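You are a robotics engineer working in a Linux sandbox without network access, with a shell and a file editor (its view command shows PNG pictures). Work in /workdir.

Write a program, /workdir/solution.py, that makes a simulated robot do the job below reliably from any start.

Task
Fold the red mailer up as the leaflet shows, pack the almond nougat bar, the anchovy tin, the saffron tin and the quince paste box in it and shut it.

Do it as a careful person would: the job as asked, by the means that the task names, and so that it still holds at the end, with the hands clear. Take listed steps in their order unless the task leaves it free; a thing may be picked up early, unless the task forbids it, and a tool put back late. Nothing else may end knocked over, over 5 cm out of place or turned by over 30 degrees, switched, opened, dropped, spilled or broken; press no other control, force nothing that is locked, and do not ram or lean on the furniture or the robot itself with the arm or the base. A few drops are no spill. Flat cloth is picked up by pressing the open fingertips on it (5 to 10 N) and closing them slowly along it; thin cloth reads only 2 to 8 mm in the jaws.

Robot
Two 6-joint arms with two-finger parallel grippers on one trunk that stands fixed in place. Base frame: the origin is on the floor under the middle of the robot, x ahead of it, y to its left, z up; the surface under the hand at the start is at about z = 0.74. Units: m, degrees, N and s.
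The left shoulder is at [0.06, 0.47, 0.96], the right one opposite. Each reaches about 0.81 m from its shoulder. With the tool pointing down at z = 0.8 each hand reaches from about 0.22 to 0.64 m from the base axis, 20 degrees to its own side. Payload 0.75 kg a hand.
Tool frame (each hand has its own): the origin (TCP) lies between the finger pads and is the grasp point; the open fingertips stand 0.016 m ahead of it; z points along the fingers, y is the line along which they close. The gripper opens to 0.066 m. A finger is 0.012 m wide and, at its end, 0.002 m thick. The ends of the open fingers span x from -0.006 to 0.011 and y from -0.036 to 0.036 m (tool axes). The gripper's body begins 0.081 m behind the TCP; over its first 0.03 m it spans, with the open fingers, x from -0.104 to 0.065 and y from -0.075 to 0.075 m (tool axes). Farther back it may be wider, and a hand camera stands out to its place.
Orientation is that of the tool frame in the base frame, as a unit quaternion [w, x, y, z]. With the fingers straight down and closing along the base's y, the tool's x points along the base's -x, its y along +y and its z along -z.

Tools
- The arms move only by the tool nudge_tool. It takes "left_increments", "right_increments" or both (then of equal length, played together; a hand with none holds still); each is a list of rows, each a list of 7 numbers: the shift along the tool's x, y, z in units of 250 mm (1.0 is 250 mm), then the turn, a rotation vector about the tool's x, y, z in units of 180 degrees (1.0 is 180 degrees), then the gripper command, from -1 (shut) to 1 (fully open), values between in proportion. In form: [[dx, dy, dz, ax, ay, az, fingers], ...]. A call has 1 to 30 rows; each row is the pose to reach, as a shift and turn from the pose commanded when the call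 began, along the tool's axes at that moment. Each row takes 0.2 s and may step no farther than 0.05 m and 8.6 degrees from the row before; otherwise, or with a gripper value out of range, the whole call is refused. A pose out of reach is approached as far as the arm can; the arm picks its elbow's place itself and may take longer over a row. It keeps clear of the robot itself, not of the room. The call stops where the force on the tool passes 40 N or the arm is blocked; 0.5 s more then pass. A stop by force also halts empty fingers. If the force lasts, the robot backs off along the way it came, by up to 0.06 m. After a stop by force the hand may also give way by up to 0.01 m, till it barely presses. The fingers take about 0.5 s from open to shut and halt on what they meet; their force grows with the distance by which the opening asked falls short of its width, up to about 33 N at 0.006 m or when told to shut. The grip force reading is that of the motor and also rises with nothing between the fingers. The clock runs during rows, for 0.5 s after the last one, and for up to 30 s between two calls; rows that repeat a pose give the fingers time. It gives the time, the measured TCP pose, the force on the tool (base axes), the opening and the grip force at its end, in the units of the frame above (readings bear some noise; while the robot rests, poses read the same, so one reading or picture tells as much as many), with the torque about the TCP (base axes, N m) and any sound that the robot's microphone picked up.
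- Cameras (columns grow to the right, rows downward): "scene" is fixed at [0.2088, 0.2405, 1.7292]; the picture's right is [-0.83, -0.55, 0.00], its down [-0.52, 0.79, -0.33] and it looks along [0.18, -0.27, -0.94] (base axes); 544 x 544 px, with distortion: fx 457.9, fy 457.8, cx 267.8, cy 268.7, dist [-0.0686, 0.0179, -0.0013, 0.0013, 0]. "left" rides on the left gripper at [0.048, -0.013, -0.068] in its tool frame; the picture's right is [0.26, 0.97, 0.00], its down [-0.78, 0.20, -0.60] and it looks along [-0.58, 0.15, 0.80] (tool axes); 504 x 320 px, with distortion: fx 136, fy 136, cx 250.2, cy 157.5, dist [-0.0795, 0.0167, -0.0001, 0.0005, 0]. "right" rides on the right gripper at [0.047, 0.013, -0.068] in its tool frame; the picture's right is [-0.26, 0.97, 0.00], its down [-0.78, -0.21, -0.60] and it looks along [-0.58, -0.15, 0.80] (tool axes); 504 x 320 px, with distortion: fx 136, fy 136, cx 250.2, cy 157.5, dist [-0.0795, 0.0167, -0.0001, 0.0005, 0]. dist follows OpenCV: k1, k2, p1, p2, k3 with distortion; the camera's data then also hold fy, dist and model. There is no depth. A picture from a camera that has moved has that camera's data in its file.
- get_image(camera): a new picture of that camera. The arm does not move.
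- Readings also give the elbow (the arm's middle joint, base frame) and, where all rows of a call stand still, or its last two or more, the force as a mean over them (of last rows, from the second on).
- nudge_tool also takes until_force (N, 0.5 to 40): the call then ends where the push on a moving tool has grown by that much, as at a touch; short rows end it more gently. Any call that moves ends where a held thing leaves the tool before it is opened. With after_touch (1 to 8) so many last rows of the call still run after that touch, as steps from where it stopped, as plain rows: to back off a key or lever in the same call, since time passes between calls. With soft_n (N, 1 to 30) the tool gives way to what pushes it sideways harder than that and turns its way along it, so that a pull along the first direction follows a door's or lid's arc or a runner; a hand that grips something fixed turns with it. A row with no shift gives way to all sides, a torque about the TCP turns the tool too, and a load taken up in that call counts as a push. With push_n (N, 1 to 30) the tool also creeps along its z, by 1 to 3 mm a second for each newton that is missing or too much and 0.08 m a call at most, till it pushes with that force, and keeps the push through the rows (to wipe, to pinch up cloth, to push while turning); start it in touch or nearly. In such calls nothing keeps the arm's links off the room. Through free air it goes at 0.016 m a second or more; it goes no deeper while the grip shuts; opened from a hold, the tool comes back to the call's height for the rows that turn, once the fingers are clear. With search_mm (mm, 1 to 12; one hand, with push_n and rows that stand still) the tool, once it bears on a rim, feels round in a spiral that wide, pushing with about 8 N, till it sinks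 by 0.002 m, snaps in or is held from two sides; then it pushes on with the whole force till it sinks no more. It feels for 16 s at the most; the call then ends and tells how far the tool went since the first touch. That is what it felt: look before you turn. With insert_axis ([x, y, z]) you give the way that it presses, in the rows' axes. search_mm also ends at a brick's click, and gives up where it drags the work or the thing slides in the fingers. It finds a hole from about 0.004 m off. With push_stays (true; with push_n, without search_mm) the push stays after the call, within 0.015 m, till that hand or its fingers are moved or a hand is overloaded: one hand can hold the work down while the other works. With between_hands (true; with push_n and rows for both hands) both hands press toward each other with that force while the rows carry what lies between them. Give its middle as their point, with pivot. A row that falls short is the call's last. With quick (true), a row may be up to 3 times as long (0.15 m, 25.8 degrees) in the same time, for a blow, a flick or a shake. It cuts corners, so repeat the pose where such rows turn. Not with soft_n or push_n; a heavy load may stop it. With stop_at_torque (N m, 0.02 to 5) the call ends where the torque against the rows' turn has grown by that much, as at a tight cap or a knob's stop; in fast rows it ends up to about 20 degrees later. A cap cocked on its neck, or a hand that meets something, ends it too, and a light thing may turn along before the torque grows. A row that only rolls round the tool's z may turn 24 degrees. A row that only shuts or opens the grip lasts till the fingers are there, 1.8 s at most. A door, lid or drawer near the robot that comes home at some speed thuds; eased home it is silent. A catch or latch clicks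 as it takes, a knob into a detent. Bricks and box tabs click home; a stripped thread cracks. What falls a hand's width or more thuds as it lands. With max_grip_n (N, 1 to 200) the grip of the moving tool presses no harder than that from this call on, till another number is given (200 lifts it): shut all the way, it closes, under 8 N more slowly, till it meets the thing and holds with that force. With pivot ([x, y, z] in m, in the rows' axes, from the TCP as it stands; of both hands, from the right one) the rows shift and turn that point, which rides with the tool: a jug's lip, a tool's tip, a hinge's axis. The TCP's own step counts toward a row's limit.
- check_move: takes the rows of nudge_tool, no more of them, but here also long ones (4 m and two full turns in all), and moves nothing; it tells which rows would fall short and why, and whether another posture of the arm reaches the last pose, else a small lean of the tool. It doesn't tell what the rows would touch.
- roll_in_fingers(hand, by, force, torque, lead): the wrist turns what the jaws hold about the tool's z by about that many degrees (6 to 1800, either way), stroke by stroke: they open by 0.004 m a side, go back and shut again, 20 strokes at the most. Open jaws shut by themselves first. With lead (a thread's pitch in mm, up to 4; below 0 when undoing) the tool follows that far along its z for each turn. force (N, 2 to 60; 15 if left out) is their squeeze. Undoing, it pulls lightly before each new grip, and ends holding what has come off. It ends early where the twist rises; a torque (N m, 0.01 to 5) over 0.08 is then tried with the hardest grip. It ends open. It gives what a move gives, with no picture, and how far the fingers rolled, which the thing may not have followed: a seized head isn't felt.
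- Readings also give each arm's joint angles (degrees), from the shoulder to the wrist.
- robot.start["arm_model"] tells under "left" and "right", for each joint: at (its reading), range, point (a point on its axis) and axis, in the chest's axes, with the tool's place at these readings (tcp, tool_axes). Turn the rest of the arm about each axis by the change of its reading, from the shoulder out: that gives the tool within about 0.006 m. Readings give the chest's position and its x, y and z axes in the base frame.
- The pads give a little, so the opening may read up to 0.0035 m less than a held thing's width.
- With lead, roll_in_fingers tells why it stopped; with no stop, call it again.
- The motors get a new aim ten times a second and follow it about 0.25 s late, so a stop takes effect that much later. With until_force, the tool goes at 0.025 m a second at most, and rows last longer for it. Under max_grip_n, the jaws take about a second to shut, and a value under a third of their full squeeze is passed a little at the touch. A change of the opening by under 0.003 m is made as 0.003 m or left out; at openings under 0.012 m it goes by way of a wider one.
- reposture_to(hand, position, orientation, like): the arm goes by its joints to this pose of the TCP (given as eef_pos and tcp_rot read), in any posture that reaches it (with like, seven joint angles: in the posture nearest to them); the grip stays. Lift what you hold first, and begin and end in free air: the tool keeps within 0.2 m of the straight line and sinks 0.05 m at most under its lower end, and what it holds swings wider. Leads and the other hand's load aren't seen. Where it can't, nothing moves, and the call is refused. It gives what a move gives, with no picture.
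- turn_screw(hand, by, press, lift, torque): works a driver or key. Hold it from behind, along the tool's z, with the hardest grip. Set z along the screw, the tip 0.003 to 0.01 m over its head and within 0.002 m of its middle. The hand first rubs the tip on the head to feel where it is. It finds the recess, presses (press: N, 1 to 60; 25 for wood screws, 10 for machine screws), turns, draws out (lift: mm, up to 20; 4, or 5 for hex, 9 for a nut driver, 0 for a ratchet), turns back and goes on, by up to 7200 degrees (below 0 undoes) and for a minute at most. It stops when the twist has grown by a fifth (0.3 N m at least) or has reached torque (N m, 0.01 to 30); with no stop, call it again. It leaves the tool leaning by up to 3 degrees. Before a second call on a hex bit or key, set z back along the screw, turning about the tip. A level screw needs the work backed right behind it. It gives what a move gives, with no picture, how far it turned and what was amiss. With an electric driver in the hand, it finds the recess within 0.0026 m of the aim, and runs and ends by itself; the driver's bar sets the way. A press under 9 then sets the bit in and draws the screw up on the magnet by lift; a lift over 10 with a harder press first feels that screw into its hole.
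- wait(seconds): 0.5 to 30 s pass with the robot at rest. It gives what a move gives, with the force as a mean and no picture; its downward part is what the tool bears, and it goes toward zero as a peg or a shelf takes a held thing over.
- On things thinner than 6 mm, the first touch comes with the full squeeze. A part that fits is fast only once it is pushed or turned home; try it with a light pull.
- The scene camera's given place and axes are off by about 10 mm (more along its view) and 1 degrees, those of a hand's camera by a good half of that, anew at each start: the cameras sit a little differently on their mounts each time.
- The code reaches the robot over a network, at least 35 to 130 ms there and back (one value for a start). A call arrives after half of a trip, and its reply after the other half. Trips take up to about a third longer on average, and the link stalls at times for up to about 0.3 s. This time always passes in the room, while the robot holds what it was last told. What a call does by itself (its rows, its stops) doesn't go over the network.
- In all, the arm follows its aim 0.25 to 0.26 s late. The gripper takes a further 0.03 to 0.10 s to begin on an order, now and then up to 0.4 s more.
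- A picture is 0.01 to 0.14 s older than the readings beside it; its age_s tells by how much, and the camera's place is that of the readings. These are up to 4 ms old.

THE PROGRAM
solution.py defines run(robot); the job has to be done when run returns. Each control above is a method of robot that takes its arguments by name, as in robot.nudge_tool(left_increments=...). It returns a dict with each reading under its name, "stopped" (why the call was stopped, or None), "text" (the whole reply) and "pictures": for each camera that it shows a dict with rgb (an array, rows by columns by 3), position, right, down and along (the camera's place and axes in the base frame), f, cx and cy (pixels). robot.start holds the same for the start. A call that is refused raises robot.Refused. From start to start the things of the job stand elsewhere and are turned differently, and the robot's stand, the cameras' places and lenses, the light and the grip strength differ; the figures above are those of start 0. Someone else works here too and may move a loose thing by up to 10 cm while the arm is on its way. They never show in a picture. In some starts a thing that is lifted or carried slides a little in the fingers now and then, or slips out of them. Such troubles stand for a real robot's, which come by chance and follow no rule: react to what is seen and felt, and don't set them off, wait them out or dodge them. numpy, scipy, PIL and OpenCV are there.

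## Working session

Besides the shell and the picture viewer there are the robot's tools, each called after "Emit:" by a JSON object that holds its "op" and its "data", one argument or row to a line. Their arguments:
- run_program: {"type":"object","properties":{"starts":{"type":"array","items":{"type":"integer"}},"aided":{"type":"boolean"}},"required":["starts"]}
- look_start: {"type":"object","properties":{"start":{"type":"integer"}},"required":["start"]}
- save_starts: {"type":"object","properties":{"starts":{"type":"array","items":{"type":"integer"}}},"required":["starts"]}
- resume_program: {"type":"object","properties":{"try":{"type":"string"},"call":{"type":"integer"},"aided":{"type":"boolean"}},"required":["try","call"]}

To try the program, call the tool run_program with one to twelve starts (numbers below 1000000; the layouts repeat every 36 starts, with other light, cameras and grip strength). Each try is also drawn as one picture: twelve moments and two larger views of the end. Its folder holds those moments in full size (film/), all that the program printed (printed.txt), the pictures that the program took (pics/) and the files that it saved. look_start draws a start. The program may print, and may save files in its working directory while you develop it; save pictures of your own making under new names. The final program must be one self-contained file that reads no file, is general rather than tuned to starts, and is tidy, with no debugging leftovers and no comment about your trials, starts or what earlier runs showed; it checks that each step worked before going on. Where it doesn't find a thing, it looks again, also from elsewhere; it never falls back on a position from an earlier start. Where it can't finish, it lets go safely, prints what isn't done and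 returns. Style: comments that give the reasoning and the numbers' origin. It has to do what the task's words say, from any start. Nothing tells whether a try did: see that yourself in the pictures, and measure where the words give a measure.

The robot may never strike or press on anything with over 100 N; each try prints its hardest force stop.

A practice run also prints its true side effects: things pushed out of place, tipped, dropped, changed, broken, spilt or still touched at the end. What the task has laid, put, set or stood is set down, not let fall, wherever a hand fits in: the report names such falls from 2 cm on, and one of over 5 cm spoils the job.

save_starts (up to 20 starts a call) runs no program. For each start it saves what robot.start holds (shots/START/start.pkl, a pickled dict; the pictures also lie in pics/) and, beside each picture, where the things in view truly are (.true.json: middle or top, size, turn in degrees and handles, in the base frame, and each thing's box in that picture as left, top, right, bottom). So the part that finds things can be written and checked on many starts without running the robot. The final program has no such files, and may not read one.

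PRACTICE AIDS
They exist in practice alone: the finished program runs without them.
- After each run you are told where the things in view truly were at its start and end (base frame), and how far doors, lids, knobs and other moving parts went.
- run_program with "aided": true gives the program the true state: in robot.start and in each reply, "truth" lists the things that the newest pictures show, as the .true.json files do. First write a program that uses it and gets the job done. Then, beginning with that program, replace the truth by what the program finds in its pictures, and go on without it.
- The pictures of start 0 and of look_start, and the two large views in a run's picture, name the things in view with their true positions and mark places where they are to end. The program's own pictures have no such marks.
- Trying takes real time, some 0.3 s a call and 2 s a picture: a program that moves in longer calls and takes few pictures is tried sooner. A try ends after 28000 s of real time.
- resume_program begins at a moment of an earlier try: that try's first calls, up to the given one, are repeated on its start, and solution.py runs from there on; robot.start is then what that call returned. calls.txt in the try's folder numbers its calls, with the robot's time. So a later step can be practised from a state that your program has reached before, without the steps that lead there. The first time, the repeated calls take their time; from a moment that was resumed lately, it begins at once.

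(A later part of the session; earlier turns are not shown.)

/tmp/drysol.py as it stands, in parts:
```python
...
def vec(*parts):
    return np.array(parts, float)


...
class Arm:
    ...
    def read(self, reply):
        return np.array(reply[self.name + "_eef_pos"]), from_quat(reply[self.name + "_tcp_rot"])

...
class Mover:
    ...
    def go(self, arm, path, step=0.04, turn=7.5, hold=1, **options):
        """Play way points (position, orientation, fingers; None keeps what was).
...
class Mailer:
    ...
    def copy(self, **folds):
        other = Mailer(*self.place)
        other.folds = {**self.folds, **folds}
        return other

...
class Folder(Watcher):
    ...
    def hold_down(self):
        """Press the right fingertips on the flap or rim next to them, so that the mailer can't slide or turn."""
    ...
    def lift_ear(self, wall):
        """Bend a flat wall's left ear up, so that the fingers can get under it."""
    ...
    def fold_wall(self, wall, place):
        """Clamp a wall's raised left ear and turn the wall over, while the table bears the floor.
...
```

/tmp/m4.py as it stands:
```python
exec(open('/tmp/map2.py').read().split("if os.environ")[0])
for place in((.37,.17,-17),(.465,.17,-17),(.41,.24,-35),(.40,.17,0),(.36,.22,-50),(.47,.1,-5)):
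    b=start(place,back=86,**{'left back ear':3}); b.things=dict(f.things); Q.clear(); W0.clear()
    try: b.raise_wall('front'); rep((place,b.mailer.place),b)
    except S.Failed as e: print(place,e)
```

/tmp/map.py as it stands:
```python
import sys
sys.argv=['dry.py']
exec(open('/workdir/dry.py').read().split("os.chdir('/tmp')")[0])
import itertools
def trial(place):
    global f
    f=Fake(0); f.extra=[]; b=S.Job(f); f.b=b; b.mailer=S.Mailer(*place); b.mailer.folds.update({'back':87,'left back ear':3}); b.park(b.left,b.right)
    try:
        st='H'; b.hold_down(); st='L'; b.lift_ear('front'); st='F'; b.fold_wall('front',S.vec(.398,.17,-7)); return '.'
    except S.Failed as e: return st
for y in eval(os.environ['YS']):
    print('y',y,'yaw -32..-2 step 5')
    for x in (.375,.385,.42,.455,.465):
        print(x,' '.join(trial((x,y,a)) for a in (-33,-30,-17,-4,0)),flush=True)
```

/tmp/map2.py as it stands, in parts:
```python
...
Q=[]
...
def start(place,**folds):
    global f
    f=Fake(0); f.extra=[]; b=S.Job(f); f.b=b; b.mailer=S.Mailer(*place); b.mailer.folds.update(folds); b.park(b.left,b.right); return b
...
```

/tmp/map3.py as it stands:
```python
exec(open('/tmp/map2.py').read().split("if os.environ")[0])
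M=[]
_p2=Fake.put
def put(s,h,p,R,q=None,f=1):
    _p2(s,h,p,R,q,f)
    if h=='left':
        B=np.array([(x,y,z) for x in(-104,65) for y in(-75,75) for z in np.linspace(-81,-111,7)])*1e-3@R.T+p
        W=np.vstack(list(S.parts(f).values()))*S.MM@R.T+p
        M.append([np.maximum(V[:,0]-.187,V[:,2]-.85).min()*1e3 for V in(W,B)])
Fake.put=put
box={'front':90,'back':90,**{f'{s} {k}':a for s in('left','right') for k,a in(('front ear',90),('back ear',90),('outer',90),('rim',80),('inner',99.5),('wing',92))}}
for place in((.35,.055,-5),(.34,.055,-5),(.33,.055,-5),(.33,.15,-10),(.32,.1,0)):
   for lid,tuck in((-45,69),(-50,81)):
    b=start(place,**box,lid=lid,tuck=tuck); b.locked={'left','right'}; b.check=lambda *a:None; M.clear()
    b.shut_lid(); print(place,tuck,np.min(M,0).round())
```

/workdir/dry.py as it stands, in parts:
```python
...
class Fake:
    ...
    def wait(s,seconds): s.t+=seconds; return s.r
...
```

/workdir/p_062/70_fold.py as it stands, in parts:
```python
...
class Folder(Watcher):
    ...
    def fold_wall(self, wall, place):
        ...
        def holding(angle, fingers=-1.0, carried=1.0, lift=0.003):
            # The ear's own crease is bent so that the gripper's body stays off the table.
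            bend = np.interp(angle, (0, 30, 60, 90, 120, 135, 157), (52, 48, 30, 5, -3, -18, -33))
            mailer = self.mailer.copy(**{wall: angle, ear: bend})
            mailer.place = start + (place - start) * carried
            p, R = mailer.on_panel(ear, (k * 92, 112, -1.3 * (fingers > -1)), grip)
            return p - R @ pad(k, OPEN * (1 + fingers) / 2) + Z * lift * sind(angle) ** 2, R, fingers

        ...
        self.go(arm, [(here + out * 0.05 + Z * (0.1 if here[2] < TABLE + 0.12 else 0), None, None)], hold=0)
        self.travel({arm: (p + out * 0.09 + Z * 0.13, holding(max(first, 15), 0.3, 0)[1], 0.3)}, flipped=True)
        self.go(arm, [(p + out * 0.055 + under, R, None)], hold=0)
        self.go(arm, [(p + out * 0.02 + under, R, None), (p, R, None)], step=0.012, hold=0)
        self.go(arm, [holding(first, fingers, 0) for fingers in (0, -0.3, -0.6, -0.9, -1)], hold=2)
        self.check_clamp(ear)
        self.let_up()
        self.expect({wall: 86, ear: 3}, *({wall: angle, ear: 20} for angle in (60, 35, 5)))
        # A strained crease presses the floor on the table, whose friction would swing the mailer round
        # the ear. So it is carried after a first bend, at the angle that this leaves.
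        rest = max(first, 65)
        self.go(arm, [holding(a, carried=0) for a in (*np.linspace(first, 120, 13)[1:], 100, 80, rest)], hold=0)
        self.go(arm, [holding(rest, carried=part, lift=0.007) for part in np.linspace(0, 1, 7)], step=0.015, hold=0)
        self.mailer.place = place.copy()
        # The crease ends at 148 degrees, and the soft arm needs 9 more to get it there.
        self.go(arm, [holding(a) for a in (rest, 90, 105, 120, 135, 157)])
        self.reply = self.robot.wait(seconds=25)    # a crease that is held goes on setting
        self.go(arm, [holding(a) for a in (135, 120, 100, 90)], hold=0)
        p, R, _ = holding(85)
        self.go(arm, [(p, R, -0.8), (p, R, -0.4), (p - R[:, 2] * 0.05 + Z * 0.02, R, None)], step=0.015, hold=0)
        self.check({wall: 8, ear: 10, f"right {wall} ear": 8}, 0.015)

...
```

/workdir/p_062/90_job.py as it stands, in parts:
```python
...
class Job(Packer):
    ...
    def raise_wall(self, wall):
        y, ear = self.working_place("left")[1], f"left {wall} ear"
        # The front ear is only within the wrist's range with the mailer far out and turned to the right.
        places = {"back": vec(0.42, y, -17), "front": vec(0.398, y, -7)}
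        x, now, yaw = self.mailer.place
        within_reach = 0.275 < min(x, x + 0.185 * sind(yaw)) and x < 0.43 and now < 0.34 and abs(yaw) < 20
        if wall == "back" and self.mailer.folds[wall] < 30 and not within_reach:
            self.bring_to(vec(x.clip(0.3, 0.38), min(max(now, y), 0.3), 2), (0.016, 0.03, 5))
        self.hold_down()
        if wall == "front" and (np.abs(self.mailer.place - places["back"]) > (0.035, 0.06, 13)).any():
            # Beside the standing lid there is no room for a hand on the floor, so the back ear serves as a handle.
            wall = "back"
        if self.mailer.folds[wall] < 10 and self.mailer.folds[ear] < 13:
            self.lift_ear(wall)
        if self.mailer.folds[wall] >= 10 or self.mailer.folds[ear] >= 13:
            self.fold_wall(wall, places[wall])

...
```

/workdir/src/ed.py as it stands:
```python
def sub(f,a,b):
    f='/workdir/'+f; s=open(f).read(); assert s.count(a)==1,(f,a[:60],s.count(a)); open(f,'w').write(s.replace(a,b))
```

```bash
cd /workdir; export OMP_NUM_THREADS=1; cat > /tmp/e3.py <<'E'
exec(open('/workdir/src/ed.py').read())
F='p/70_fold.py'
s=open(F).read(); i=s.index('        # A strained crease presses'); j=s.index('        self.reply = self.robot.wait(seconds=25)')
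s=s[:i]+'''        rising, rest = np.linspace(first, 120, 13)[1:], max(first, 65)
        if wall == "back":
            # A strained crease presses the floor on the table, whose friction would swing the mailer round
            # the ear on so long a way. So it is carried after a first bend, at the angle that this leaves.
            self.go(arm, [holding(a, carried=0) for a in (*rising, 100, 80, rest)], hold=0)
            self.go(arm, [holding(rest, carried=part, lift=0.007) for part in np.linspace(0, 1, 7)], step=0.015, hold=0)
            self.go(arm, [holding(a) for a in (rest, 90, 105, 120)], hold=0)
        else:
            self.go(arm, [holding(a, carried=np.clip((i - 3) / 5, 0, 1)) for i, a in enumerate(rising)], hold=0)
        self.mailer.place = place.copy()
        # The crease ends at 148 degrees, and the soft arm needs 9 more to get it there.
        self.go(arm, [holding(135), holding(157)])
'''+s[j:]
open(F,'w').write(s)
E
python3 /tmp/e3.py; sed -i 's/for x in (.375,.385,.42,.455,.465)/for x in (.34,.36,.385,.42,.455,.475)/; s/(-33,-30,-17,-4,0)/(-50,-42,-34,-26,-10,0,8)/; s/S.vec(.398,.17,-7)/S.vec(.398,max(.17,place[1]-.03),-7)/' /tmp/map.py; YS="(.15,.22,.3)" python3 /tmp/map.py
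```

```text
y 0.15 yaw -32..-2 step 5
0.34 . . . . . . .
0.36 . . . . . . .
0.385 . . . . . . .
0.42 . . . . . . .
0.455 F . . . . . .
0.475 F . . . . . .
y 0.22 yaw -32..-2 step 5
0.34 . . . . . . .
0.36 . . . . . . .
0.385 . . . . . . .
0.42 . . . . . . .
0.455 F . . . . . .
0.475 F . . . . . H
y 0.3 yaw -32..-2 step 5
0.34 . . . . . . .
0.36 . . . . . . .
0.385 . . . . . . H
0.42 F . . . . . H
0.455 F . . . . H H
0.475 H F . . . H H
```

```bash
cd /workdir; export OMP_NUM_THREADS=1; cat > /tmp/m5.py <<'E'
exec(open('/tmp/map3.py').read().split("box={")[0])
for x in (.36,.375,.39,.405,.42):
    row=[]
    for yaw in (-42,-32,-24,-17,-10,-4,2):
        b=start((x,.18,yaw),back=87,**{'left back ear':3}); b.hold_down(); M.clear(); Q.clear(); b.check=lambda *a:None
        b.lift_ear('front'); b.fold_wall('front',S.vec(.398,.17,-7)); q=np.array([t[0] for t in Q]); lim=np.degrees(b.left.limits)
        row.append('%4d/%4d/%2d'%(*np.min(M,0),np.minimum(q-lim[:,0],lim[:,1]-q).min()))
    print(x,*row,flush=True)
E
python3 /tmp/m5.py
```

```text
0.36   77/  49/20   38/  16/23    7/   0/23  -12/  -5/23  -29/ -22/21  -48/ -47/16  -60/ -70/11
0.375   92/  65/19   53/  32/23   20/  10/23    0/  -1/23  -18/  -7/23  -37/ -32/19  -49/ -57/14
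0.39  107/  80/18   68/  47/23   35/  23/23   11/  10/23   -7/  -2/23  -27/ -17/22  -40/ -42/17
0.405  111/  95/16   84/  62/22   51/  36/23   24/  20/23    5/   7/23  -13/  -2/23  -30/ -27/19
0.42  111/ 100/15   99/  77/21   66/  52/23   40/  33/23   17/  19/23    0/   8/23  -19/ -11/22
```

```bash
cd /workdir; export OMP_NUM_THREADS=1; cat > /tmp/e4.py <<'E'
exec(open('/workdir/src/ed.py').read())
J='p/90_job.py'
sub(J,'''        # The front ear is only within the wrist's range with the mailer far out and turned to the right.
''','''        # A hand at the front ear only clears the robot's platform with the mailer far out and turned
        # to the right; a degree is worth 3 mm there.
''')
sub(J,'''        if wall == "front" and (np.abs(self.mailer.place - places["back"]) > (0.035, 0.06, 13)).any():
''','''        if wall == "front" and self.mailer.folds[wall] < 60 and x - 0.003 * (yaw + 17) < 0.388:
''')
E
python3 /tmp/e4.py; python3 /tmp/m4.py | cut -c1-200; bash dryall.sh "" 40 | grep -vc OK; python3 mk.py final; awk 'length>120{print FILENAME": "FNR}' solution.py; cmp <(cat p/*.py) solution.py; rm -rf p_062; cp -r p p_062; diff <(cat p_061/*.py) solution.py
```

```text
((0.37, 0.17, -17), array([  0.42,   0.17, -17.  ])) margins [155, 13, 54, 56, 13, 23] J5 65.0 {'cube/table': 1}
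((0.465, 0.17, -17), array([ 0.398,  0.17 , -7.   ])) margins [154, 24, 49, 37, 21, 21] J5 39.0 {}
((0.41, 0.24, -35), array([ 0.398,  0.17 , -7.   ])) margins [154, 24, 49, 24, 19, 21] J5 51.0 {'cube/LFE': -4, 'rail/LFE': 1}
((0.4, 0.17, 0), array([  0.42,   0.17, -17.  ])) margins [155, 13, 54, 56, 19, 23] J5 65.0 {'cube/table': 1}
((0.36, 0.22, -50), array([ 0.398,  0.17 , -7.   ])) margins [154, 24, 49, 19, 14, 21] J5 53.0 {'minx': np.float64(0.145), 'cube/LFE': 0, 'rail/LFE': 2}
((0.47, 0.1, -5), array([ 0.398,  0.17 , -7.   ])) margins [143, 24, 42, 46, 21, 21] J5 27.0 {}
1
built ['final']
1242c1242
<         def holding(angle, fingers=-1.0, carried=1.0):
---
>         def holding(angle, fingers=-1.0, carried=1.0, lift=0.003):
1248c1248
<             return p - R @ pad(k, OPEN * (1 + fingers) / 2) + Z * 0.003 * sind(angle) ** 2, R, fingers
---
>             return p - R @ pad(k, OPEN * (1 + fingers) / 2) + Z * lift * sind(angle) ** 2, R, fingers
1262,1263c1262,1270
<         angles = np.linspace(first, 120, 13)[1:]
<         self.go(arm, [holding(a, carried=np.clip((i - 3) / 5, 0, 1)) for i, a in enumerate(angles)], hold=0)
---
>         rising, rest = np.linspace(first, 120, 13)[1:], max(first, 65)
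>         if wall == "back":
>             # A strained crease presses the floor on the table, whose friction would swing the mailer round
>             # the ear on so long a way. So it is carried after a first bend, at the angle that this leaves.
>             self.go(arm, [holding(a, carried=0) for a in (*rising, 100, 80, rest)], hold=0)
>             self.go(arm, [holding(rest, carried=part, lift=0.007) for part in np.linspace(0, 1, 7)], step=0.015, hold=0)
>             self.go(arm, [holding(a) for a in (rest, 90, 105, 120)], hold=0)
>         else:
>             self.go(arm, [holding(a, carried=np.clip((i - 3) / 5, 0, 1)) for i, a in enumerate(rising)], hold=0)
1311c1318,1320
<         pinch = around(150, {"left wing": -7, "right wing": -5.5}.get(panel, -4), lean=6)
---
>         # A second pinch adds to the first, so that one is lighter.
>         gap = {"left wing": -7, "right wing": -5.5}[panel] + 3 * (self.tries == 2) if wall == "lid" else -4
>         pinch = around(150, gap, lean=6)
1462c1471,1472
<         Halfway the other fingertip meets the lid, so that the two pushes all but cancel."""
---
>         Halfway the other fingertip meets the lid, so that the two pushes all but cancel.
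>         Returns that fingertip's place on the blank (mm)."""
1463a1474,1477
>         # A flap that was bent fully rests at 81 degrees. One that met a wing on the way rests at 69,
>         # and pushing it far enough would slide the box.
>         stiff = tuck < 77 or self.tries > 1
>         flat, opening = (267.6, 50) if stiff else (261.6, 44)
1470c1484
<             return self.at_lid("tuck", 261.6, lid, tuck, tilt, 44, force * pushing, off)
---
>             return self.at_lid("tuck", flat, lid, tuck, tilt, opening, force * pushing, off)
1474a1489,1504
>         def pinching(first):
>             # The jaws close across the corner of lid and flap, which puts no load on the box.
>             # Tilted 30 degrees less than the lid, the fingers halve that corner. The flap is in
>             # at 64 degrees; from there the jaws ease, and the hand keeps off the robot's platform.
>             for angle in (first + 3, first + 6, first + 9, *np.linspace(first + 12, 65, 4), 71):
>                 part, tilt = np.interp(angle, (first, first + 12, 65, 71), (0, 1, 1, 0.7)), min(angle - 30, 27)
>                 force = (X - 4.5 * Z) * (1 - part) - 3 * (X * cosd(angle) + Z * sind(angle)) * part
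>                 p, R, _ = self.at_lid("tuck", flat, angle, 102 + 14 * part, tilt, opening - 10 * part, force)
>                 yield p, R, jaws((opening - 24 * part) * MM)
> 
>         def gone_in(way, grip):
>             # The flap's edge clears the front wall from 106 degrees on. If it lands on the rim instead,
>             # the fingertip stays 76 mm up, not 62.
>             self.go(arm, way, step=0.008, max_grip_n=grip)
>             return self.felt(arm, pad(-1, self.reply["left_grip_width"]))[2] < 71
> 
1484,1491c1514,1523
<         # The flap's edge clears the front wall from 106 degrees on. If it is stiff it lands on the rim,
<         # and the fingertip stays 76 mm up instead of 62. Then it is lifted and bent farther.
<         for way, bend in ((onward((28, 102), (42, 106), (50, 109), (58, 111)), 112),
<                           ([steer(52, 112), steer(46, 118), steer(52, 122), steer(58, 124)], 122)):
<             self.go(arm, way + [steer(angle, bend) for angle in (63, 68, 73)], step=0.008)
<             if self.felt(arm, pad(-1, 0.044))[2] < 71:
<                 return
<         raise Failed("the tuck flap doesn't go in")
---
>         if stiff:
>             way = [*onward((28, 102)), *pinching(np.clip(lid + 10, 28, 46))]
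>         elif gone_in(onward((28, 102), (42, 106), (50, 109), (58, 111), (63, 112), (68, 112), (73, 112)), 200):
>             return 184
>         else:
>             way = [steer(52, 112), steer(42, 108), *pinching(42)]
>         if not gone_in(way, 20):
>             raise Failed("the tuck flap doesn't go in")
>         self.go(arm, [self.at_lid("lid", 196, 74, 0, 24, 42, -Z * 5)], step=0.004, hold=0, max_grip_n=200)
>         return 196
1495c1527,1528
<         arm, lid = self.left, self.mailer.folds["lid"]
---
>         arm, ajar = self.left, self.mailer.folds["lid"] < 76
>         flat = self.tuck_in() if ajar else 184
1498c1531
<             return self.at_lid("lid", 184, angle, 0, tilt, opening, -Z * force, off)
---
>             return self.at_lid("lid", flat, angle, 0, tilt, opening, -Z * force, off)
1500,1501c1533
<         if lid < 76:
<             self.tuck_in()
---
>         if ajar:
1920c1952,1953
<         # The front ear is only within the wrist's range with the mailer far out and turned to the right.
---
>         # A hand at the front ear only clears the robot's platform with the mailer far out and turned
>         # to the right; a degree is worth 3 mm there.
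1923,1925c1956,1957
<         if wall == "front" and self.mailer.folds[wall] < 60:
<             self.bring_to(places["back"], (0.016, 0.04, 5.5))
<         elif not (0.275 < min(x, x + 0.185 * sind(yaw)) and x < 0.43 and now < 0.34 and abs(yaw) < 20):
---
>         within_reach = 0.275 < min(x, x + 0.185 * sind(yaw)) and x < 0.43 and now < 0.34 and abs(yaw) < 20
>         if wall == "back" and self.mailer.folds[wall] < 30 and not within_reach:
1927a1960,1962
>         if wall == "front" and self.mailer.folds[wall] < 60 and x - 0.003 * (yaw + 17) < 0.388:
>             # Beside the standing lid there is no room for a hand on the floor, so the back ear serves as a handle.
>             wall = "back"
1969c2004
<             self.bring_to(self.lid_place(), (0.02, 0.03, 8))
---
>             self.bring_to(self.lid_place(), vec(0.02, 0.03, 8) / min(self.tries, 2))
```

Emit:
{"op": "run_program", "data": {
  "starts": [284,285,286,287,288,289,290,291,292,293,294,295],
  "aided": false
}}

```text
start 284: the program ran to its end; ended at 1061 s after 456 calls; force stops 0; side effects: none; picture: runs/062_start284/film.png
truly, at the start (base frame, m): red mailer middle [0.405, 0.19, 0.741], turned -81.0 degrees; almond nougat bar middle [0.422, -0.342, 0.752], turned 155.0 degrees; red mailer inside top [0.409, 0.191, 0.743], turned -81.0 degrees; anchovy tin middle [0.455, -0.271, 0.752], turned 155.0 degrees; saffron tin middle [0.536, -0.199, 0.752], turned -115.0 degrees; quince paste box middle [0.46, -0.163, 0.752], turned -115.0 degrees; black treats tray middle [0.464, -0.253, 0.746], turned 155.0 degrees; red mailer right front ear middle [0.338, 0.057, 0.741], turned to -0.0 degrees (shut 90.0, open 0.0); red mailer front wall middle [0.319, 0.176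, 0.741], turned to 0.0 degrees (shut 90.0, open 0.0); red mailer right outer wall middle [0.425, 0.064, 0.741], turned to -0.0 degrees (shut 90.0, open 0.0); red mailer right wall top middle [0.43, 0.032, 0.741], turned to 0.0 degrees (shut 90.0, open 0.0); red mailer right inner wall middle [0.435, 0.001, 0.741], turned to 0.0 degrees (shut 90.0, open 0.0); red mailer right back ear middle [0.51, 0.084, 0.741], turned to 0.0 degrees (shut 90.0, open 0.0); red mailer back wall middle [0.493, 0.204, 0.741], turned to -0.0 degrees (shut 90.0, open 0.0); red mailer left front ear middle [0.301, 0.296, 0.741], turned to -0.0 degrees (shut 90.0, open 0.0); red mailer left outer wall middle [0.386, 0.316, 0.741], turned to -0.0 degrees (shut 90.0, open 0.0)
truly, at the end (base frame, m): red mailer inside top [0.334, 0.054, 0.743], turned -94.0 degrees; red mailer left wall top middle [0.337, 0.15, 0.8], turned to 80.4 degrees (shut 90.0, open 0.0); black treats tray middle [0.464, -0.253, 0.746], turned 155.0 degrees; red mailer left outer wall middle [0.337, 0.153, 0.771], turned to 89.6 degrees (shut 90.0, open 0.0); red mailer left inner wall middle [0.337, 0.146, 0.772], turned to 98.8 degrees (shut 90.0, open 0.0); red mailer left lid wing middle [0.336, 0.142, 0.776], turned to 89.0 degrees (shut 90.0, open 0.0); red mailer lid middle [0.33, 0.055, 0.797], turned to 91.0 degrees (shut 90.0, open 0.0); red mailer front wall middle [0.27, 0.059, 0.77], turned to 89.1 degrees (shut 90.0, open 0.0); red mailer tuck flap middle [0.273, 0.059, 0.769], turned to 88.5 degrees (shut 90.0, open 0.0); red mailer right wall top middle [0.323, -0.04, 0.799], turned to 91.9 degrees (shut 90.0, open 0.0); red mailer right outer wall middle [0.322, -0.044, 0.771], turned to 89.5 degrees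 (shut 90.0, open 0.0); red mailer back wall middle [0.388, 0.05, 0.771], turned to 91.3 degrees (shut 90.0, open 0.0); red mailer right inner wall middle [0.323, -0.036, 0.771], turned to 87.4 degrees (shut 90.0, open 0.0)
truly, parts that move: red mailer right front ear turns from 90 (shut) to 0 (open) degrees: -0 at the start, -8.8 to 162.1 on the way, 89.5 at the end; red mailer front wall turns from 90 (shut) to 0 (open) degrees: 0 at the start, -1.2 to 145.2 on the way, 89.1 at the end; red mailer right outer wall turns from 90 (shut) to 0 (open) degrees: -0 at the start, -0.8 to 90.5 on the way, 89.5 at the end; red mailer right wall top turns from 90 (shut) to 0 (open) degrees: 0 at the start, -0.3 to 98.9 on the way, 91.9 at the end; red mailer right inner wall turns from 90 (shut) to 0 (open) degrees: 0 at the start, 0 to 110.5 on the way, 87.4 at the end; red mailer right back ear turns from 90 (shut) to 0 (open) degrees: 0 at the start, -13.4 to 163.5 on the way, 89.5 at the end; red mailer back wall turns from 90 (shut) to 0 (open) degrees: -0 at the start, -0 to 148 on the way, 91.3 at the end; red mailer left front ear turns from 90 (shut) to 0 (open) degrees: -0 at the start, -29.5 to 164.8 on the way, 89.5 at the end
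The mailer is folded, packed and shut.

start 285: the program ran to its end; ended at 1072 s after 459 calls; force stops 0; side effects: none; picture: runs/062_start285/film.png
truly, at the start (base frame, m): red mailer middle [0.3, 0.201, 0.741], turned -89.0 degrees; almond nougat bar middle [0.329, -0.101, 0.752], turned 12.0 degrees; red mailer inside top [0.304, 0.201, 0.743], turned -89.0 degrees; anchovy tin middle [0.345, -0.178, 0.752], turned 12.0 degrees; saffron tin middle [0.325, -0.284, 0.752], turned 102.0 degrees; quince paste box middle [0.407, -0.267, 0.752], turned 102.0 degrees; red mailer right outer wall middle [0.302, 0.074, 0.741], turned to -0.0 degrees (shut 90.0, open 0.0); red mailer right back ear middle [0.388, 0.081, 0.741], turned to 0.0 degrees (shut 90.0, open 0.0); red mailer right wall top middle [0.302, 0.041, 0.741], turned to 0.0 degrees (shut 90.0, open 0.0); red mailer back wall middle [0.389, 0.202, 0.741], turned to -0.0 degrees (shut 90.0, open 0.0); red mailer right inner wall middle [0.302, 0.01, 0.741], turned to 0.0 degrees (shut 90.0, open 0.0); red mailer right front ear middle [0.215, 0.079, 0.741], turned to -0.0 degrees (shut 90.0, open 0.0); red mailer right lid wing middle [0.477, 0.095, 0.741], turned to 0.0 degrees (shut 90.0, open 0.0); red mailer front wall middle [0.213, 0.2, 0.741], turned to 0.0 degrees (shut 90.0, open 0.0); red mailer lid middle [0.475, 0.203, 0.741], turned to -0.0 degrees (shut 90.0, open 0.0); black treats tray middle [0.349, -0.197, 0.746], turned 12.0 degrees
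truly, at the end (base frame, m): red mailer left wall top middle [0.349, 0.181, 0.8], turned to 81.7 degrees (shut 90.0, open 0.0); red mailer left outer wall middle [0.35, 0.185, 0.771], turned to 89.6 degrees (shut 90.0, open 0.0); red mailer left inner wall middle [0.349, 0.178, 0.772], turned to 97.5 degrees (shut 90.0, open 0.0); red mailer left lid wing middle [0.349, 0.174, 0.776], turned to 89.0 degrees (shut 90.0, open 0.0); black treats tray middle [0.349, -0.197, 0.746], turned 12.0 degrees; red mailer lid middle [0.342, 0.086, 0.797], turned to 91.0 degrees (shut 90.0, open 0.0); red mailer front wall middle [0.283, 0.091, 0.77], turned to 89.1 degrees (shut 90.0, open 0.0); red mailer tuck flap middle [0.286, 0.091, 0.769], turned to 88.6 degrees (shut 90.0, open 0.0); red mailer back wall middle [0.4, 0.082, 0.771], turned to 91.3 degrees (shut 90.0, open 0.0)
truly, parts that move: red mailer right outer wall turns from 90 (shut) to 0 (open) degrees: -0 at the start, -0.7 to 90.5 on the way, 89.6 at the end; red mailer right back ear turns from 90 (shut) to 0 (open) degrees: 0 at the start, -15.2 to 162.3 on the way, 89.5 at the end; red mailer right wall top turns from 90 (shut) to 0 (open) degrees: 0 at the start, -0.2 to 99.3 on the way, 80.6 at the end; red mailer back wall turns from 90 (shut) to 0 (open) degrees: -0 at the start, -0 to 148.6 on the way, 91.3 at the end; red mailer right inner wall turns from 90 (shut) to 0 (open) degrees: 0 at the start, 0 to 110.8 on the way, 98.6 at the end; red mailer right front ear turns from 90 (shut) to 0 (open) degrees: -0 at the start, -13.4 to 163.6 on the way, 89.5 at the end; red mailer right lid wing turns from 90 (shut) to 0 (open) degrees: 0 at the start, 0 to 160.3 on the way, 91 at the end; red mailer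 front wall turns from 90 (shut) to 0 (open) degrees: 0 at the start, -0.1 to 147.9 on the way, 89.1 at the end
packing the quince paste box: the quince paste box isn't where it was
The mailer is folded, packed and shut.

start 286: the program ran to its end; ended at 1049 s after 453 calls; force stops 0; side effects: none; picture: runs/062_start286/film.png
truly, at the start (base frame, m): red mailer middle [0.302, 0.18, 0.741], turned -81.0 degrees; almond nougat bar middle [0.298, -0.242, 0.752], turned 114.0 degrees; red mailer inside top [0.306, 0.181, 0.743], turned -81.0 degrees; anchovy tin middle [0.37, -0.21, 0.752], turned 114.0 degrees; saffron tin middle [0.478, -0.208, 0.752], turned -156.0 degrees; quince paste box middle [0.444, -0.131, 0.752], turned -156.0 degrees; red mailer right outer wall middle [0.322, 0.054, 0.741], turned to -0.0 degrees (shut 90.0, open 0.0); red mailer back wall middle [0.39, 0.193, 0.741], turned to -0.0 degrees (shut 90.0, open 0.0); red mailer right back ear middle [0.406, 0.073, 0.741], turned to 0.0 degrees (shut 90.0, open 0.0); red mailer right wall top middle [0.326, 0.022, 0.741], turned to 0.0 degrees (shut 90.0, open 0.0); red mailer front wall middle [0.216, 0.167, 0.741], turned to 0.0 degrees (shut 90.0, open 0.0); red mailer right front ear middle [0.235, 0.047, 0.741], turned to -0.0 degrees (shut 90.0, open 0.0); red mailer right inner wall middle [0.331, -0.01, 0.741], turned to 0.0 degrees (shut 90.0, open 0.0); red mailer lid middle [0.475, 0.206, 0.741], turned to -0.0 degrees (shut 90.0, open 0.0); red mailer right lid wing middle [0.492, 0.099, 0.741], turned to 0.0 degrees (shut 90.0, open 0.0); red mailer left outer wall middle [0.283, 0.306, 0.741], turned to -0.0 degrees (shut 90.0, open 0.0)
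truly, at the end (base frame, m): red mailer left wall top middle [0.343, 0.167, 0.8], turned to 81.0 degrees (shut 90.0, open 0.0); red mailer left outer wall middle [0.343, 0.17, 0.771], turned to 89.6 degrees (shut 90.0, open 0.0); black treats tray middle [0.388, -0.202, 0.746], turned 114.0 degrees; red mailer left inner wall middle [0.343, 0.163, 0.772], turned to 98.2 degrees (shut 90.0, open 0.0); red mailer left lid wing middle [0.342, 0.158, 0.776], turned to 90.7 degrees (shut 90.0, open 0.0); red mailer lid middle [0.338, 0.072, 0.797], turned to 91.0 degrees (shut 90.0, open 0.0); red mailer front wall middle [0.279, 0.075, 0.77], turned to 89.1 degrees (shut 90.0, open 0.0); red mailer tuck flap middle [0.282, 0.075, 0.769], turned to 88.6 degrees (shut 90.0, open 0.0); red mailer back wall middle [0.396, 0.069, 0.771], turned to 91.3 degrees (shut 90.0, open 0.0); red mailer right wall top middle [0.333, -0.023, 0.8], turned to 79.7 degrees (shut 90.0, open 0.0)
truly, parts that move: red mailer right outer wall turns from 90 (shut) to 0 (open) degrees: -0 at the start, -0.5 to 90.5 on the way, 89.6 at the end; red mailer back wall turns from 90 (shut) to 0 (open) degrees: -0 at the start, -0 to 146.1 on the way, 91.3 at the end; red mailer right back ear turns from 90 (shut) to 0 (open) degrees: 0 at the start, -10.7 to 162.2 on the way, 89.5 at the end; red mailer right wall top turns from 90 (shut) to 0 (open) degrees: 0 at the start, -0.3 to 98.7 on the way, 79.7 at the end; red mailer front wall turns from 90 (shut) to 0 (open) degrees: 0 at the start, 0 to 145.4 on the way, 89.1 at the end; red mailer right front ear turns from 90 (shut) to 0 (open) degrees: -0 at the start, -8.9 to 163.4 on the way, 89.5 at the end; red mailer right inner wall turns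 from 90 (shut) to 0 (open) degrees: 0 at the start, 0 to 111.6 on the way, 99.5 at the end; red mailer lid turns from 90 (shut) to 0 (open) degrees: -0 at the start, -86.5 to 91 on the way, 91 at the end
The mailer is folded, packed and shut.

start 287: the program ran to its end; ended at 1111 s after 470 calls; force stops 0; side effects: none; picture: runs/062_start287/film.png
truly, at the start (base frame, m): red mailer middle [0.391, 0.304, 0.741], turned -89.0 degrees; almond nougat bar middle [0.599, -0.205, 0.752], turned -107.0 degrees; red mailer inside top [0.395, 0.304, 0.743], turned -89.0 degrees; anchovy tin middle [0.525, -0.182, 0.752], turned -107.0 degrees; saffron tin middle [0.442, -0.112, 0.752], turned -17.0 degrees; quince paste box middle [0.417, -0.192, 0.752], turned -17.0 degrees; red mailer right front ear middle [0.307, 0.181, 0.741], turned to -0.0 degrees (shut 90.0, open 0.0); red mailer right outer wall middle [0.394, 0.177, 0.741], turned to -0.0 degrees (shut 90.0, open 0.0); red mailer right wall top middle [0.395, 0.144, 0.741], turned to 0.0 degrees (shut 90.0, open 0.0); red mailer right inner wall middle [0.395, 0.113, 0.741], turned to 0.0 degrees (shut 90.0, open 0.0); black treats tray middle [0.506, -0.176, 0.746], turned -107.0 degrees; red mailer front wall middle [0.303, 0.302, 0.741], turned to 0.0 degrees (shut 90.0, open 0.0); red mailer right back ear middle [0.48, 0.185, 0.741], turned to 0.0 degrees (shut 90.0, open 0.0); red mailer back wall middle [0.479, 0.306, 0.741], turned to -0.0 degrees (shut 90.0, open 0.0); red mailer right lid wing middle [0.569, 0.2, 0.741], turned to 0.0 degrees (shut 90.0, open 0.0); red mailer left front ear middle [0.302, 0.423, 0.741], turned to -0.0 degrees (shut 90.0, open 0.0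)
truly, at the end (base frame, m): red mailer inside top [0.338, 0.091, 0.743], turned -95.0 degrees; red mailer left wall top middle [0.342, 0.186, 0.8], turned to 88.9 degrees (shut 90.0, open 0.0); red mailer left outer wall middle [0.342, 0.189, 0.771], turned to 89.5 degrees (shut 90.0, open 0.0); red mailer left inner wall middle [0.342, 0.182, 0.771], turned to 90.4 degrees (shut 90.0, open 0.0); red mailer lid middle [0.334, 0.091, 0.797], turned to 91.0 degrees (shut 90.0, open 0.0); red mailer front wall middle [0.275, 0.096, 0.77], turned to 89.2 degrees (shut 90.0, open 0.0); black treats tray middle [0.506, -0.176, 0.746], turned -107.0 degrees; red mailer back wall middle [0.392, 0.086, 0.771], turned to 91.3 degrees (shut 90.0, open 0.0)
truly, parts that move: red mailer right front ear turns from 90 (shut) to 0 (open) degrees: -0 at the start, -12 to 163.8 on the way, 89.5 at the end; red mailer right outer wall turns from 90 (shut) to 0 (open) degrees: -0 at the start, -0.6 to 90.5 on the way, 89.6 at the end; red mailer right wall top turns from 90 (shut) to 0 (open) degrees: 0 at the start, -0.3 to 99.2 on the way, 80.4 at the end; red mailer right inner wall turns from 90 (shut) to 0 (open) degrees: 0 at the start, -0.1 to 111.1 on the way, 98.8 at the end; red mailer front wall turns from 90 (shut) to 0 (open) degrees: 0 at the start, -0.8 to 147.1 on the way, 89.2 at the end; red mailer right back ear turns from 90 (shut) to 0 (open) degrees: 0 at the start, -13.5 to 161.2 on the way, 89.5 at the end; red mailer back wall turns from 90 (shut) to 0 (open) degrees: -0 at the start, -0.2 to 148.1 on the way, 91.3 at the end; red mailer right lid wing turns from 90 (shut) to 0 (open) degrees: 0 at the start, 0 to 161.3 on the way, 90.6 at the end
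The mailer is folded, packed and shut.

start 288: the program ran to its end; ended at 1095 s after 447 calls; force stops 0; side effects: none; picture: runs/062_start288/film.png
truly, at the start (base frame, m): red mailer middle [0.35, 0.148, 0.741], turned -80.0 degrees; almond nougat bar middle [0.327, -0.225, 0.752], turned 67.0 degrees; red mailer inside top [0.354, 0.149, 0.743], turned -80.0 degrees; anchovy tin middle [0.399, -0.255, 0.752], turned 67.0 degrees; saffron tin middle [0.475, -0.333, 0.752], turned 157.0 degrees; quince paste box middle [0.508, -0.255, 0.752], turned 157.0 degrees; black treats tray middle [0.418, -0.263, 0.746], turned 67.0 degrees; red mailer right front ear middle [0.286, 0.014, 0.741], turned to -0.0 degrees (shut 90.0, open 0.0); red mailer right outer wall middle [0.372, 0.023, 0.741], turned to -0.0 degrees (shut 90.0, open 0.0); red mailer right wall top middle [0.378, -0.009, 0.741], turned to 0.0 degrees (shut 90.0, open 0.0); red mailer front wall middle [0.264, 0.133, 0.741], turned to 0.0 degrees (shut 90.0, open 0.0); red mailer right inner wall middle [0.384, -0.041, 0.741], turned to 0.0 degrees (shut 90.0, open 0.0); red mailer right back ear middle [0.457, 0.044, 0.741], turned to 0.0 degrees (shut 90.0, open 0.0); red mailer back wall middle [0.437, 0.164, 0.741], turned to -0.0 degrees (shut 90.0, open 0.0); red mailer left front ear middle [0.244, 0.252, 0.741], turned to -0.0 degrees (shut 90.0, open 0.0); red mailer left outer wall middle [0.328, 0.274, 0.741], turned to -0.0 degrees (shut 90.0, open 0.0)
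truly, at the end (base frame, m): red mailer middle [0.332, 0.058, 0.741], turned -93.0 degrees; black treats tray middle [0.418, -0.263, 0.746], turned 67.0 degrees; red mailer left wall top middle [0.337, 0.153, 0.8], turned to 82.2 degrees (shut 90.0, open 0.0); red mailer left outer wall middle [0.338, 0.156, 0.771], turned to 89.6 degrees (shut 90.0, open 0.0); red mailer left inner wall middle [0.337, 0.149, 0.772], turned to 97.0 degrees (shut 90.0, open 0.0); red mailer lid middle [0.332, 0.058, 0.797], turned to 91.0 degrees (shut 90.0, open 0.0); red mailer front wall middle [0.273, 0.061, 0.77], turned to 89.1 degrees (shut 90.0, open 0.0); red mailer tuck flap middle [0.276, 0.061, 0.769], turned to 88.6 degrees (shut 90.0, open 0.0); red mailer right wall top middle [0.327, -0.037, 0.8], turned to 79.7 degrees (shut 90.0, open 0.0); red mailer back wall middle [0.39, 0.055, 0.771], turned to 91.3 degrees (shut 90.0, open 0.0); red mailer right outer wall middle [0.327, -0.041, 0.771], turned to 89.6 degrees (shut 90.0, open 0.0)
truly, parts that move: red mailer right front ear turns from 90 (shut) to 0 (open) degrees: -0 at the start, -8.7 to 160.8 on the way, 89.5 at the end; red mailer right outer wall turns from 90 (shut) to 0 (open) degrees: -0 at the start, -0.6 to 90.5 on the way, 89.6 at the end; red mailer right wall top turns from 90 (shut) to 0 (open) degrees: 0 at the start, -0.2 to 94.4 on the way, 79.7 at the end; red mailer front wall turns from 90 (shut) to 0 (open) degrees: 0 at the start, -0.8 to 145.1 on the way, 89.1 at the end; red mailer right inner wall turns from 90 (shut) to 0 (open) degrees: 0 at the start, 0 to 111.6 on the way, 99.5 at the end; red mailer right back ear turns from 90 (shut) to 0 (open) degrees: 0 at the start, -11.8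 to 160.2 on the way, 89.5 at the end; red mailer back wall turns from 90 (shut) to 0 (open) degrees: -0 at the start, -0.1 to 146.7 on the way, 91.3 at the end; red mailer left front ear turns from 90 (shut) to 0 (open) degrees: -0 at the start, -28.8 to 163.6 on the way, 89.5 at the end
The mailer is folded, packed and shut.

start 289: the program ran to its end; ended at 1049 s after 444 calls; force stops 0; side effects: none; picture: runs/062_start289/film.png
truly, at the start (base frame, m): red mailer middle [0.35, 0.197, 0.741], turned -100.0 degrees; almond nougat bar middle [0.395, -0.198, 0.752], turned 73.0 degrees; red mailer inside top [0.354, 0.196, 0.743], turned -100.0 degrees; anchovy tin middle [0.469, -0.221, 0.752], turned 73.0 degrees; saffron tin middle [0.552, -0.291, 0.752], turned 163.0 degrees; quince paste box middle [0.577, -0.211, 0.752], turned 163.0 degrees; black treats tray middle [0.488, -0.227, 0.746], turned 73.0 degrees; red mailer right outer wall middle [0.328, 0.072, 0.741], turned to -0.0 degrees (shut 90.0, open 0.0); red mailer right wall top middle [0.322, 0.04, 0.741], turned to 0.0 degrees (shut 90.0, open 0.0); red mailer right back ear middle [0.414, 0.063, 0.741], turned to 0.0 degrees (shut 90.0, open 0.0); red mailer right inner wall middle [0.317, 0.008, 0.741], turned to 0.0 degrees (shut 90.0, open 0.0); red mailer right front ear middle [0.244, 0.093, 0.741], turned to -0.0 degrees (shut 90.0, open 0.0); red mailer back wall middle [0.437, 0.182, 0.741], turned to -0.0 degrees (shut 90.0, open 0.0); red mailer front wall middle [0.264, 0.213, 0.741], turned to 0.0 degrees (shut 90.0, open 0.0); red mailer right lid wing middle [0.504, 0.06, 0.741], turned to 0.0 degrees (shut 90.0, open 0.0); red mailer lid middle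 [0.522, 0.167, 0.741], turned to -0.0 degrees (shut 90.0, open 0.0)
truly, at the end (base frame, m): red mailer left wall top middle [0.34, 0.154, 0.8], turned to 81.3 degrees (shut 90.0, open 0.0); red mailer left outer wall middle [0.34, 0.157, 0.771], turned to 89.6 degrees (shut 90.0, open 0.0); red mailer left inner wall middle [0.34, 0.15, 0.772], turned to 97.9 degrees (shut 90.0, open 0.0); black treats tray middle [0.488, -0.227, 0.746], turned 73.0 degrees; red mailer lid middle [0.334, 0.059, 0.797], turned to 91.1 degrees (shut 90.0, open 0.0); red mailer front wall middle [0.274, 0.063, 0.77], turned to 89.2 degrees (shut 90.0, open 0.0); red mailer right wall top middle [0.327, -0.036, 0.8], turned to 80.1 degrees (shut 90.0, open 0.0); red mailer back wall middle [0.392, 0.055, 0.771], turned to 91.2 degrees (shut 90.0, open 0.0); red mailer right outer wall middle [0.326, -0.039, 0.771], turned to 89.6 degrees (shut 90.0, open 0.0)
truly, parts that move: red mailer right outer wall turns from 90 (shut) to 0 (open) degrees: -0 at the start, -0.6 to 90.5 on the way, 89.6 at the end; red mailer right wall top turns from 90 (shut) to 0 (open) degrees: 0 at the start, -0.4 to 99.2 on the way, 80.1 at the end; red mailer right back ear turns from 90 (shut) to 0 (open) degrees: 0 at the start, -14.2 to 164.4 on the way, 89.5 at the end; red mailer right inner wall turns from 90 (shut) to 0 (open) degrees: 0 at the start, -0.2 to 110.5 on the way, 99 at the end; red mailer right front ear turns from 90 (shut) to 0 (open) degrees: -0 at the start, -10.3 to 164.3 on the way, 89.5 at the end; red mailer back wall turns from 90 (shut) to 0 (open) degrees: -0 at the start, -0.1 to 148.3 on the way, 91.2 at the end; red mailer front wall turns from 90 (shut) to 0 (open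) degrees: 0 at the start, -1 to 146.1 on the way, 89.2 at the end; red mailer right lid wing turns from 90 (shut) to 0 (open) degrees: 0 at the start, 0 to 161.4 on the way, 91.5 at the end
The mailer is folded, packed and shut.

start 290: the program ran to its end; ended at 1084 s after 452 calls; force stops 0; side effects: none; picture: runs/062_start290/film.png
truly, at the start (base frame, m): red mailer middle [0.304, 0.176, 0.741], turned -98.0 degrees; almond nougat bar middle [0.304, -0.171, 0.752], turned 47.0 degrees; red mailer inside top [0.308, 0.176, 0.743], turned -98.0 degrees; anchovy tin middle [0.361, -0.224, 0.752], turned 47.0 degrees; saffron tin middle [0.405, -0.323, 0.752], turned 137.0 degrees; quince paste box middle [0.462, -0.262, 0.752], turned 137.0 degrees; black treats tray middle [0.375, -0.238, 0.746], turned 47.0 degrees; red mailer right outer wall middle [0.286, 0.05, 0.741], turned to -0.0 degrees (shut 90.0, open 0.0); red mailer right wall top middle [0.281, 0.018, 0.741], turned to 0.0 degrees (shut 90.0, open 0.0); red mailer right front ear middle [0.201, 0.069, 0.741], turned to -0.0 degrees (shut 90.0, open 0.0); red mailer right inner wall middle [0.277, -0.013, 0.741], turned to 0.0 degrees (shut 90.0, open 0.0); red mailer right back ear middle [0.373, 0.044, 0.741], turned to 0.0 degrees (shut 90.0, open 0.0); red mailer front wall middle [0.217, 0.189, 0.741], turned to 0.0 degrees (shut 90.0, open 0.0); red mailer back wall middle [0.391, 0.164, 0.741], turned to -0.0 degrees (shut 90.0, open 0.0); red mailer right lid wing middle [0.462, 0.044, 0.741], turned to 0.0 degrees (shut 90.0, open 0.0); red mailer lid middle [0.477, 0.151, 0.741], turned to -0.0 degrees (shut 90.0, open 0.0)
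truly, at the end (base frame, m): red mailer middle [0.334, 0.06, 0.741], turned -92.0 degrees; black treats tray middle [0.375, -0.238, 0.746], turned 47.0 degrees; red mailer left wall top middle [0.338, 0.155, 0.8], turned to 87.3 degrees (shut 90.0, open 0.0); red mailer left outer wall middle [0.338, 0.158, 0.771], turned to 89.5 degrees (shut 90.0, open 0.0); red mailer left inner wall middle [0.338, 0.151, 0.771], turned to 92.0 degrees (shut 90.0, open 0.0); red mailer lid middle [0.334, 0.06, 0.797], turned to 91.0 degrees (shut 90.0, open 0.0); red mailer front wall middle [0.275, 0.062, 0.77], turned to 89.1 degrees (shut 90.0, open 0.0); red mailer tuck flap middle [0.278, 0.062, 0.769], turned to 88.6 degrees (shut 90.0, open 0.0); red mailer right wall top middle [0.33, -0.035, 0.8], turned to 81.5 degrees (shut 90.0, open 0.0); red mailer back wall middle [0.392, 0.058, 0.771], turned to 91.3 degrees (shut 90.0, open 0.0); red mailer right outer wall middle [0.33, -0.039, 0.771], turned to 89.6 degrees (shut 90.0, open 0.0)
truly, parts that move: red mailer right outer wall turns from 90 (shut) to 0 (open) degrees: -0 at the start, -0.6 to 90.5 on the way, 89.6 at the end; red mailer right wall top turns from 90 (shut) to 0 (open) degrees: 0 at the start, -0.3 to 99.2 on the way, 81.5 at the end; red mailer right front ear turns from 90 (shut) to 0 (open) degrees: -0 at the start, -9.1 to 164.5 on the way, 89.5 at the end; red mailer right inner wall turns from 90 (shut) to 0 (open) degrees: 0 at the start, -1.1 to 111.9 on the way, 97.8 at the end; red mailer right back ear turns from 90 (shut) to 0 (open) degrees: 0 at the start, -12.1 to 161.6 on the way, 89.5 at the end; red mailer front wall turns from 90 (shut) to 0 (open) degrees: 0 at the start,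 -0.1 to 145.5 on the way, 89.1 at the end; red mailer back wall turns from 90 (shut) to 0 (open) degrees: -0 at the start, -0 to 146.8 on the way, 91.3 at the end; red mailer right lid wing turns from 90 (shut) to 0 (open) degrees: 0 at the start, 0 to 158.9 on the way, 90.2 at the end
The mailer is folded, packed and shut.

start 291: the program ran to its end; ended at 1064 s after 455 calls; force stops 0; side effects: none; picture: runs/062_start291/film.png
truly, at the start (base frame, m): red mailer middle [0.293, 0.052, 0.741], turned -80.0 degrees; almond nougat bar middle [0.467, -0.395, 0.752], turned 161.0 degrees; red mailer inside top [0.297, 0.053, 0.743], turned -80.0 degrees; anchovy tin middle [0.493, -0.321, 0.752], turned 161.0 degrees; saffron tin middle [0.566, -0.241, 0.752], turned -109.0 degrees; quince paste box middle [0.487, -0.213, 0.752], turned -109.0 degrees; red mailer right outer wall middle [0.316, -0.074, 0.741], turned to -0.0 degrees (shut 90.0, open 0.0); red mailer front wall middle [0.207, 0.036, 0.741], turned to 0.0 degrees (shut 90.0, open 0.0); red mailer right front ear middle [0.229, -0.083, 0.741], turned to -0.0 degrees (shut 90.0, open 0.0); red mailer back wall middle [0.38, 0.068, 0.741], turned to -0.0 degrees (shut 90.0, open 0.0); red mailer right wall top middle [0.322, -0.105, 0.741], turned to 0.0 degrees (shut 90.0, open 0.0); red mailer right back ear middle [0.4, -0.052, 0.741], turned to 0.0 degrees (shut 90.0, open 0.0); red mailer right inner wall middle [0.327, -0.137, 0.741], turned to 0.0 degrees (shut 90.0, open 0.0); red mailer left outer wall middle [0.27, 0.177, 0.741], turned to -0.0 degrees (shut 90.0, open 0.0); red mailer left front ear middle [0.186, 0.156, 0.741], turned to -0.0 degrees (shut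 90.0, open 0.0); red mailer lid middle [0.465, 0.083, 0.741], turned to -0.0 degrees (shut 90.0, open 0.0)
truly, at the end (base frame, m): red mailer middle [0.341, 0.056, 0.741], turned -95.0 degrees; red mailer inside top [0.345, 0.056, 0.743], turned -95.0 degrees; red mailer left wall top middle [0.35, 0.151, 0.8], turned to 80.9 degrees (shut 90.0, open 0.0); black treats tray middle [0.5, -0.302, 0.746], turned 161.0 degrees; red mailer left outer wall middle [0.35, 0.154, 0.771], turned to 89.6 degrees (shut 90.0, open 0.0); red mailer left inner wall middle [0.349, 0.147, 0.772], turned to 98.3 degrees (shut 90.0, open 0.0); red mailer lid middle [0.342, 0.056, 0.797], turned to 91.0 degrees (shut 90.0, open 0.0); red mailer front wall middle [0.282, 0.061, 0.77], turned to 89.1 degrees (shut 90.0, open 0.0); red mailer tuck flap middle [0.285, 0.061, 0.769], turned to 88.6 degrees (shut 90.0, open 0.0); red mailer right wall top middle [0.333, -0.039, 0.8], turned to 81.5 degrees (shut 90.0, open 0.0); red mailer back wall middle [0.4, 0.051, 0.771], turned to 91.3 degrees (shut 90.0, open 0.0); red mailer right outer wall middle [0.333, -0.042, 0.771], turned to 89.6 degrees (shut 90.0, open 0.0)
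truly, parts that move: red mailer right outer wall turns from 90 (shut) to 0 (open) degrees: -0 at the start, -0.6 to 90.5 on the way, 89.6 at the end; red mailer front wall turns from 90 (shut) to 0 (open) degrees: 0 at the start, -0.1 to 146.9 on the way, 89.1 at the end; red mailer right front ear turns from 90 (shut) to 0 (open) degrees: -0 at the start, -11.4 to 162.8 on the way, 89.5 at the end; red mailer back wall turns from 90 (shut) to 0 (open) degrees: -0 at the start, -0 to 147.7 on the way, 91.3 at the end; red mailer right wall top turns from 90 (shut) to 0 (open) degrees: 0 at the start, -0.3 to 99.3 on the way, 81.5 at the end; red mailer right back ear turns from 90 (shut) to 0 (open) degrees: 0 at the start, -13.4 to 164.1 on the way, 89.5 at the end; red mailer right inner wall turns from 90 (shut) to 0 (open) degrees: 0 at the start, 0 to 111 on the way, 97.7 at the end; red mailer left outer wall turns from 90 (shut) to 0 (open) degrees: -0 at the start, -0 to 90.5 on the way, 89.6 at the end
The mailer is folded, packed and shut.

start 292: the program ran to its end; ended at 1083 s after 468 calls; force stops 0; side effects: none; picture: runs/062_start292/film.png
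truly, at the start (base frame, m): red mailer middle [0.296, 0.181, 0.741], turned -82.0 degrees; almond nougat bar middle [0.381, -0.265, 0.752], turned 131.0 degrees; red mailer inside top [0.3, 0.182, 0.743], turned -82.0 degrees; anchovy tin middle [0.44, -0.213, 0.752], turned 131.0 degrees; saffron tin middle [0.543, -0.179, 0.752], turned -139.0 degrees; quince paste box middle [0.488, -0.116, 0.752], turned -139.0 degrees; black treats tray middle [0.455, -0.2, 0.746], turned 131.0 degrees; red mailer right outer wall middle [0.314, 0.055, 0.741], turned to -0.0 degrees (shut 90.0, open 0.0); red mailer right back ear middle [0.399, 0.073, 0.741], turned to 0.0 degrees (shut 90.0, open 0.0); red mailer back wall middle [0.384, 0.193, 0.741], turned to -0.0 degrees (shut 90.0, open 0.0); red mailer right wall top middle [0.318, 0.023, 0.741], turned to 0.0 degrees (shut 90.0, open 0.0); red mailer right front ear middle [0.227, 0.049, 0.741], turned to -0.0 degrees (shut 90.0, open 0.0); red mailer front wall middle [0.209, 0.169, 0.741], turned to 0.0 degrees (shut 90.0, open 0.0); red mailer right inner wall middle [0.322, -0.009, 0.741], turned to 0.0 degrees (shut 90.0, open 0.0); red mailer right lid wing middle [0.485, 0.098, 0.741], turned to 0.0 degrees (shut 90.0, open 0.0); red mailer lid middle [0.469, 0.205, 0.741], turned to -0.0 degrees (shut 90.0, open 0.0)
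truly, at the end (base frame, m): red mailer left wall top middle [0.352, 0.177, 0.8], turned to 82.0 degrees (shut 90.0, open 0.0); red mailer left outer wall middle [0.352, 0.18, 0.771], turned to 89.6 degrees (shut 90.0, open 0.0); red mailer left inner wall middle [0.351, 0.173, 0.772], turned to 97.2 degrees (shut 90.0, open 0.0); black treats tray middle [0.455, -0.2, 0.746], turned 131.0 degrees; red mailer lid middle [0.345, 0.082, 0.797], turned to 91.0 degrees (shut 90.0, open 0.0); red mailer front wall middle [0.286, 0.086, 0.77], turned to 89.1 degrees (shut 90.0, open 0.0); red mailer tuck flap middle [0.289, 0.086, 0.769], turned to 88.6 degrees (shut 90.0, open 0.0); red mailer back wall middle [0.403, 0.078, 0.771], turned to 91.3 degrees (shut 90.0, open 0.0)
truly, parts that move: red mailer right outer wall turns from 90 (shut) to 0 (open) degrees: -0 at the start, -0.6 to 90.5 on the way, 89.6 at the end; red mailer right back ear turns from 90 (shut) to 0 (open) degrees: 0 at the start, -13.4 to 165.5 on the way, 89.5 at the end; red mailer back wall turns from 90 (shut) to 0 (open) degrees: -0 at the start, -0 to 147.8 on the way, 91.3 at the end; red mailer right wall top turns from 90 (shut) to 0 (open) degrees: 0 at the start, -0.2 to 99.2 on the way, 79.9 at the end; red mailer right front ear turns from 90 (shut) to 0 (open) degrees: -0 at the start, -11.2 to 163 on the way, 89.5 at the end; red mailer front wall turns from 90 (shut) to 0 (open) degrees: 0 at the start, -0.4 to 146.6 on the way, 89.1 at the end; red mailer right inner wall turns from 90 (shut) to 0 (open) degrees: 0 at the start, -0.1 to 110.4 on the way, 99.3 at the end; red mailer right lid wing turns from 90 (shut) to 0 (open) degrees: 0 at the start, 0 to 172 on the way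, 92.8 at the end
packing the almond nougat bar: the almond nougat bar has moved
The mailer is folded, packed and shut.

start 293: the program ran to its end; ended at 1102 s after 463 calls; force stops 0; side effects: none; picture: runs/062_start293/film.png
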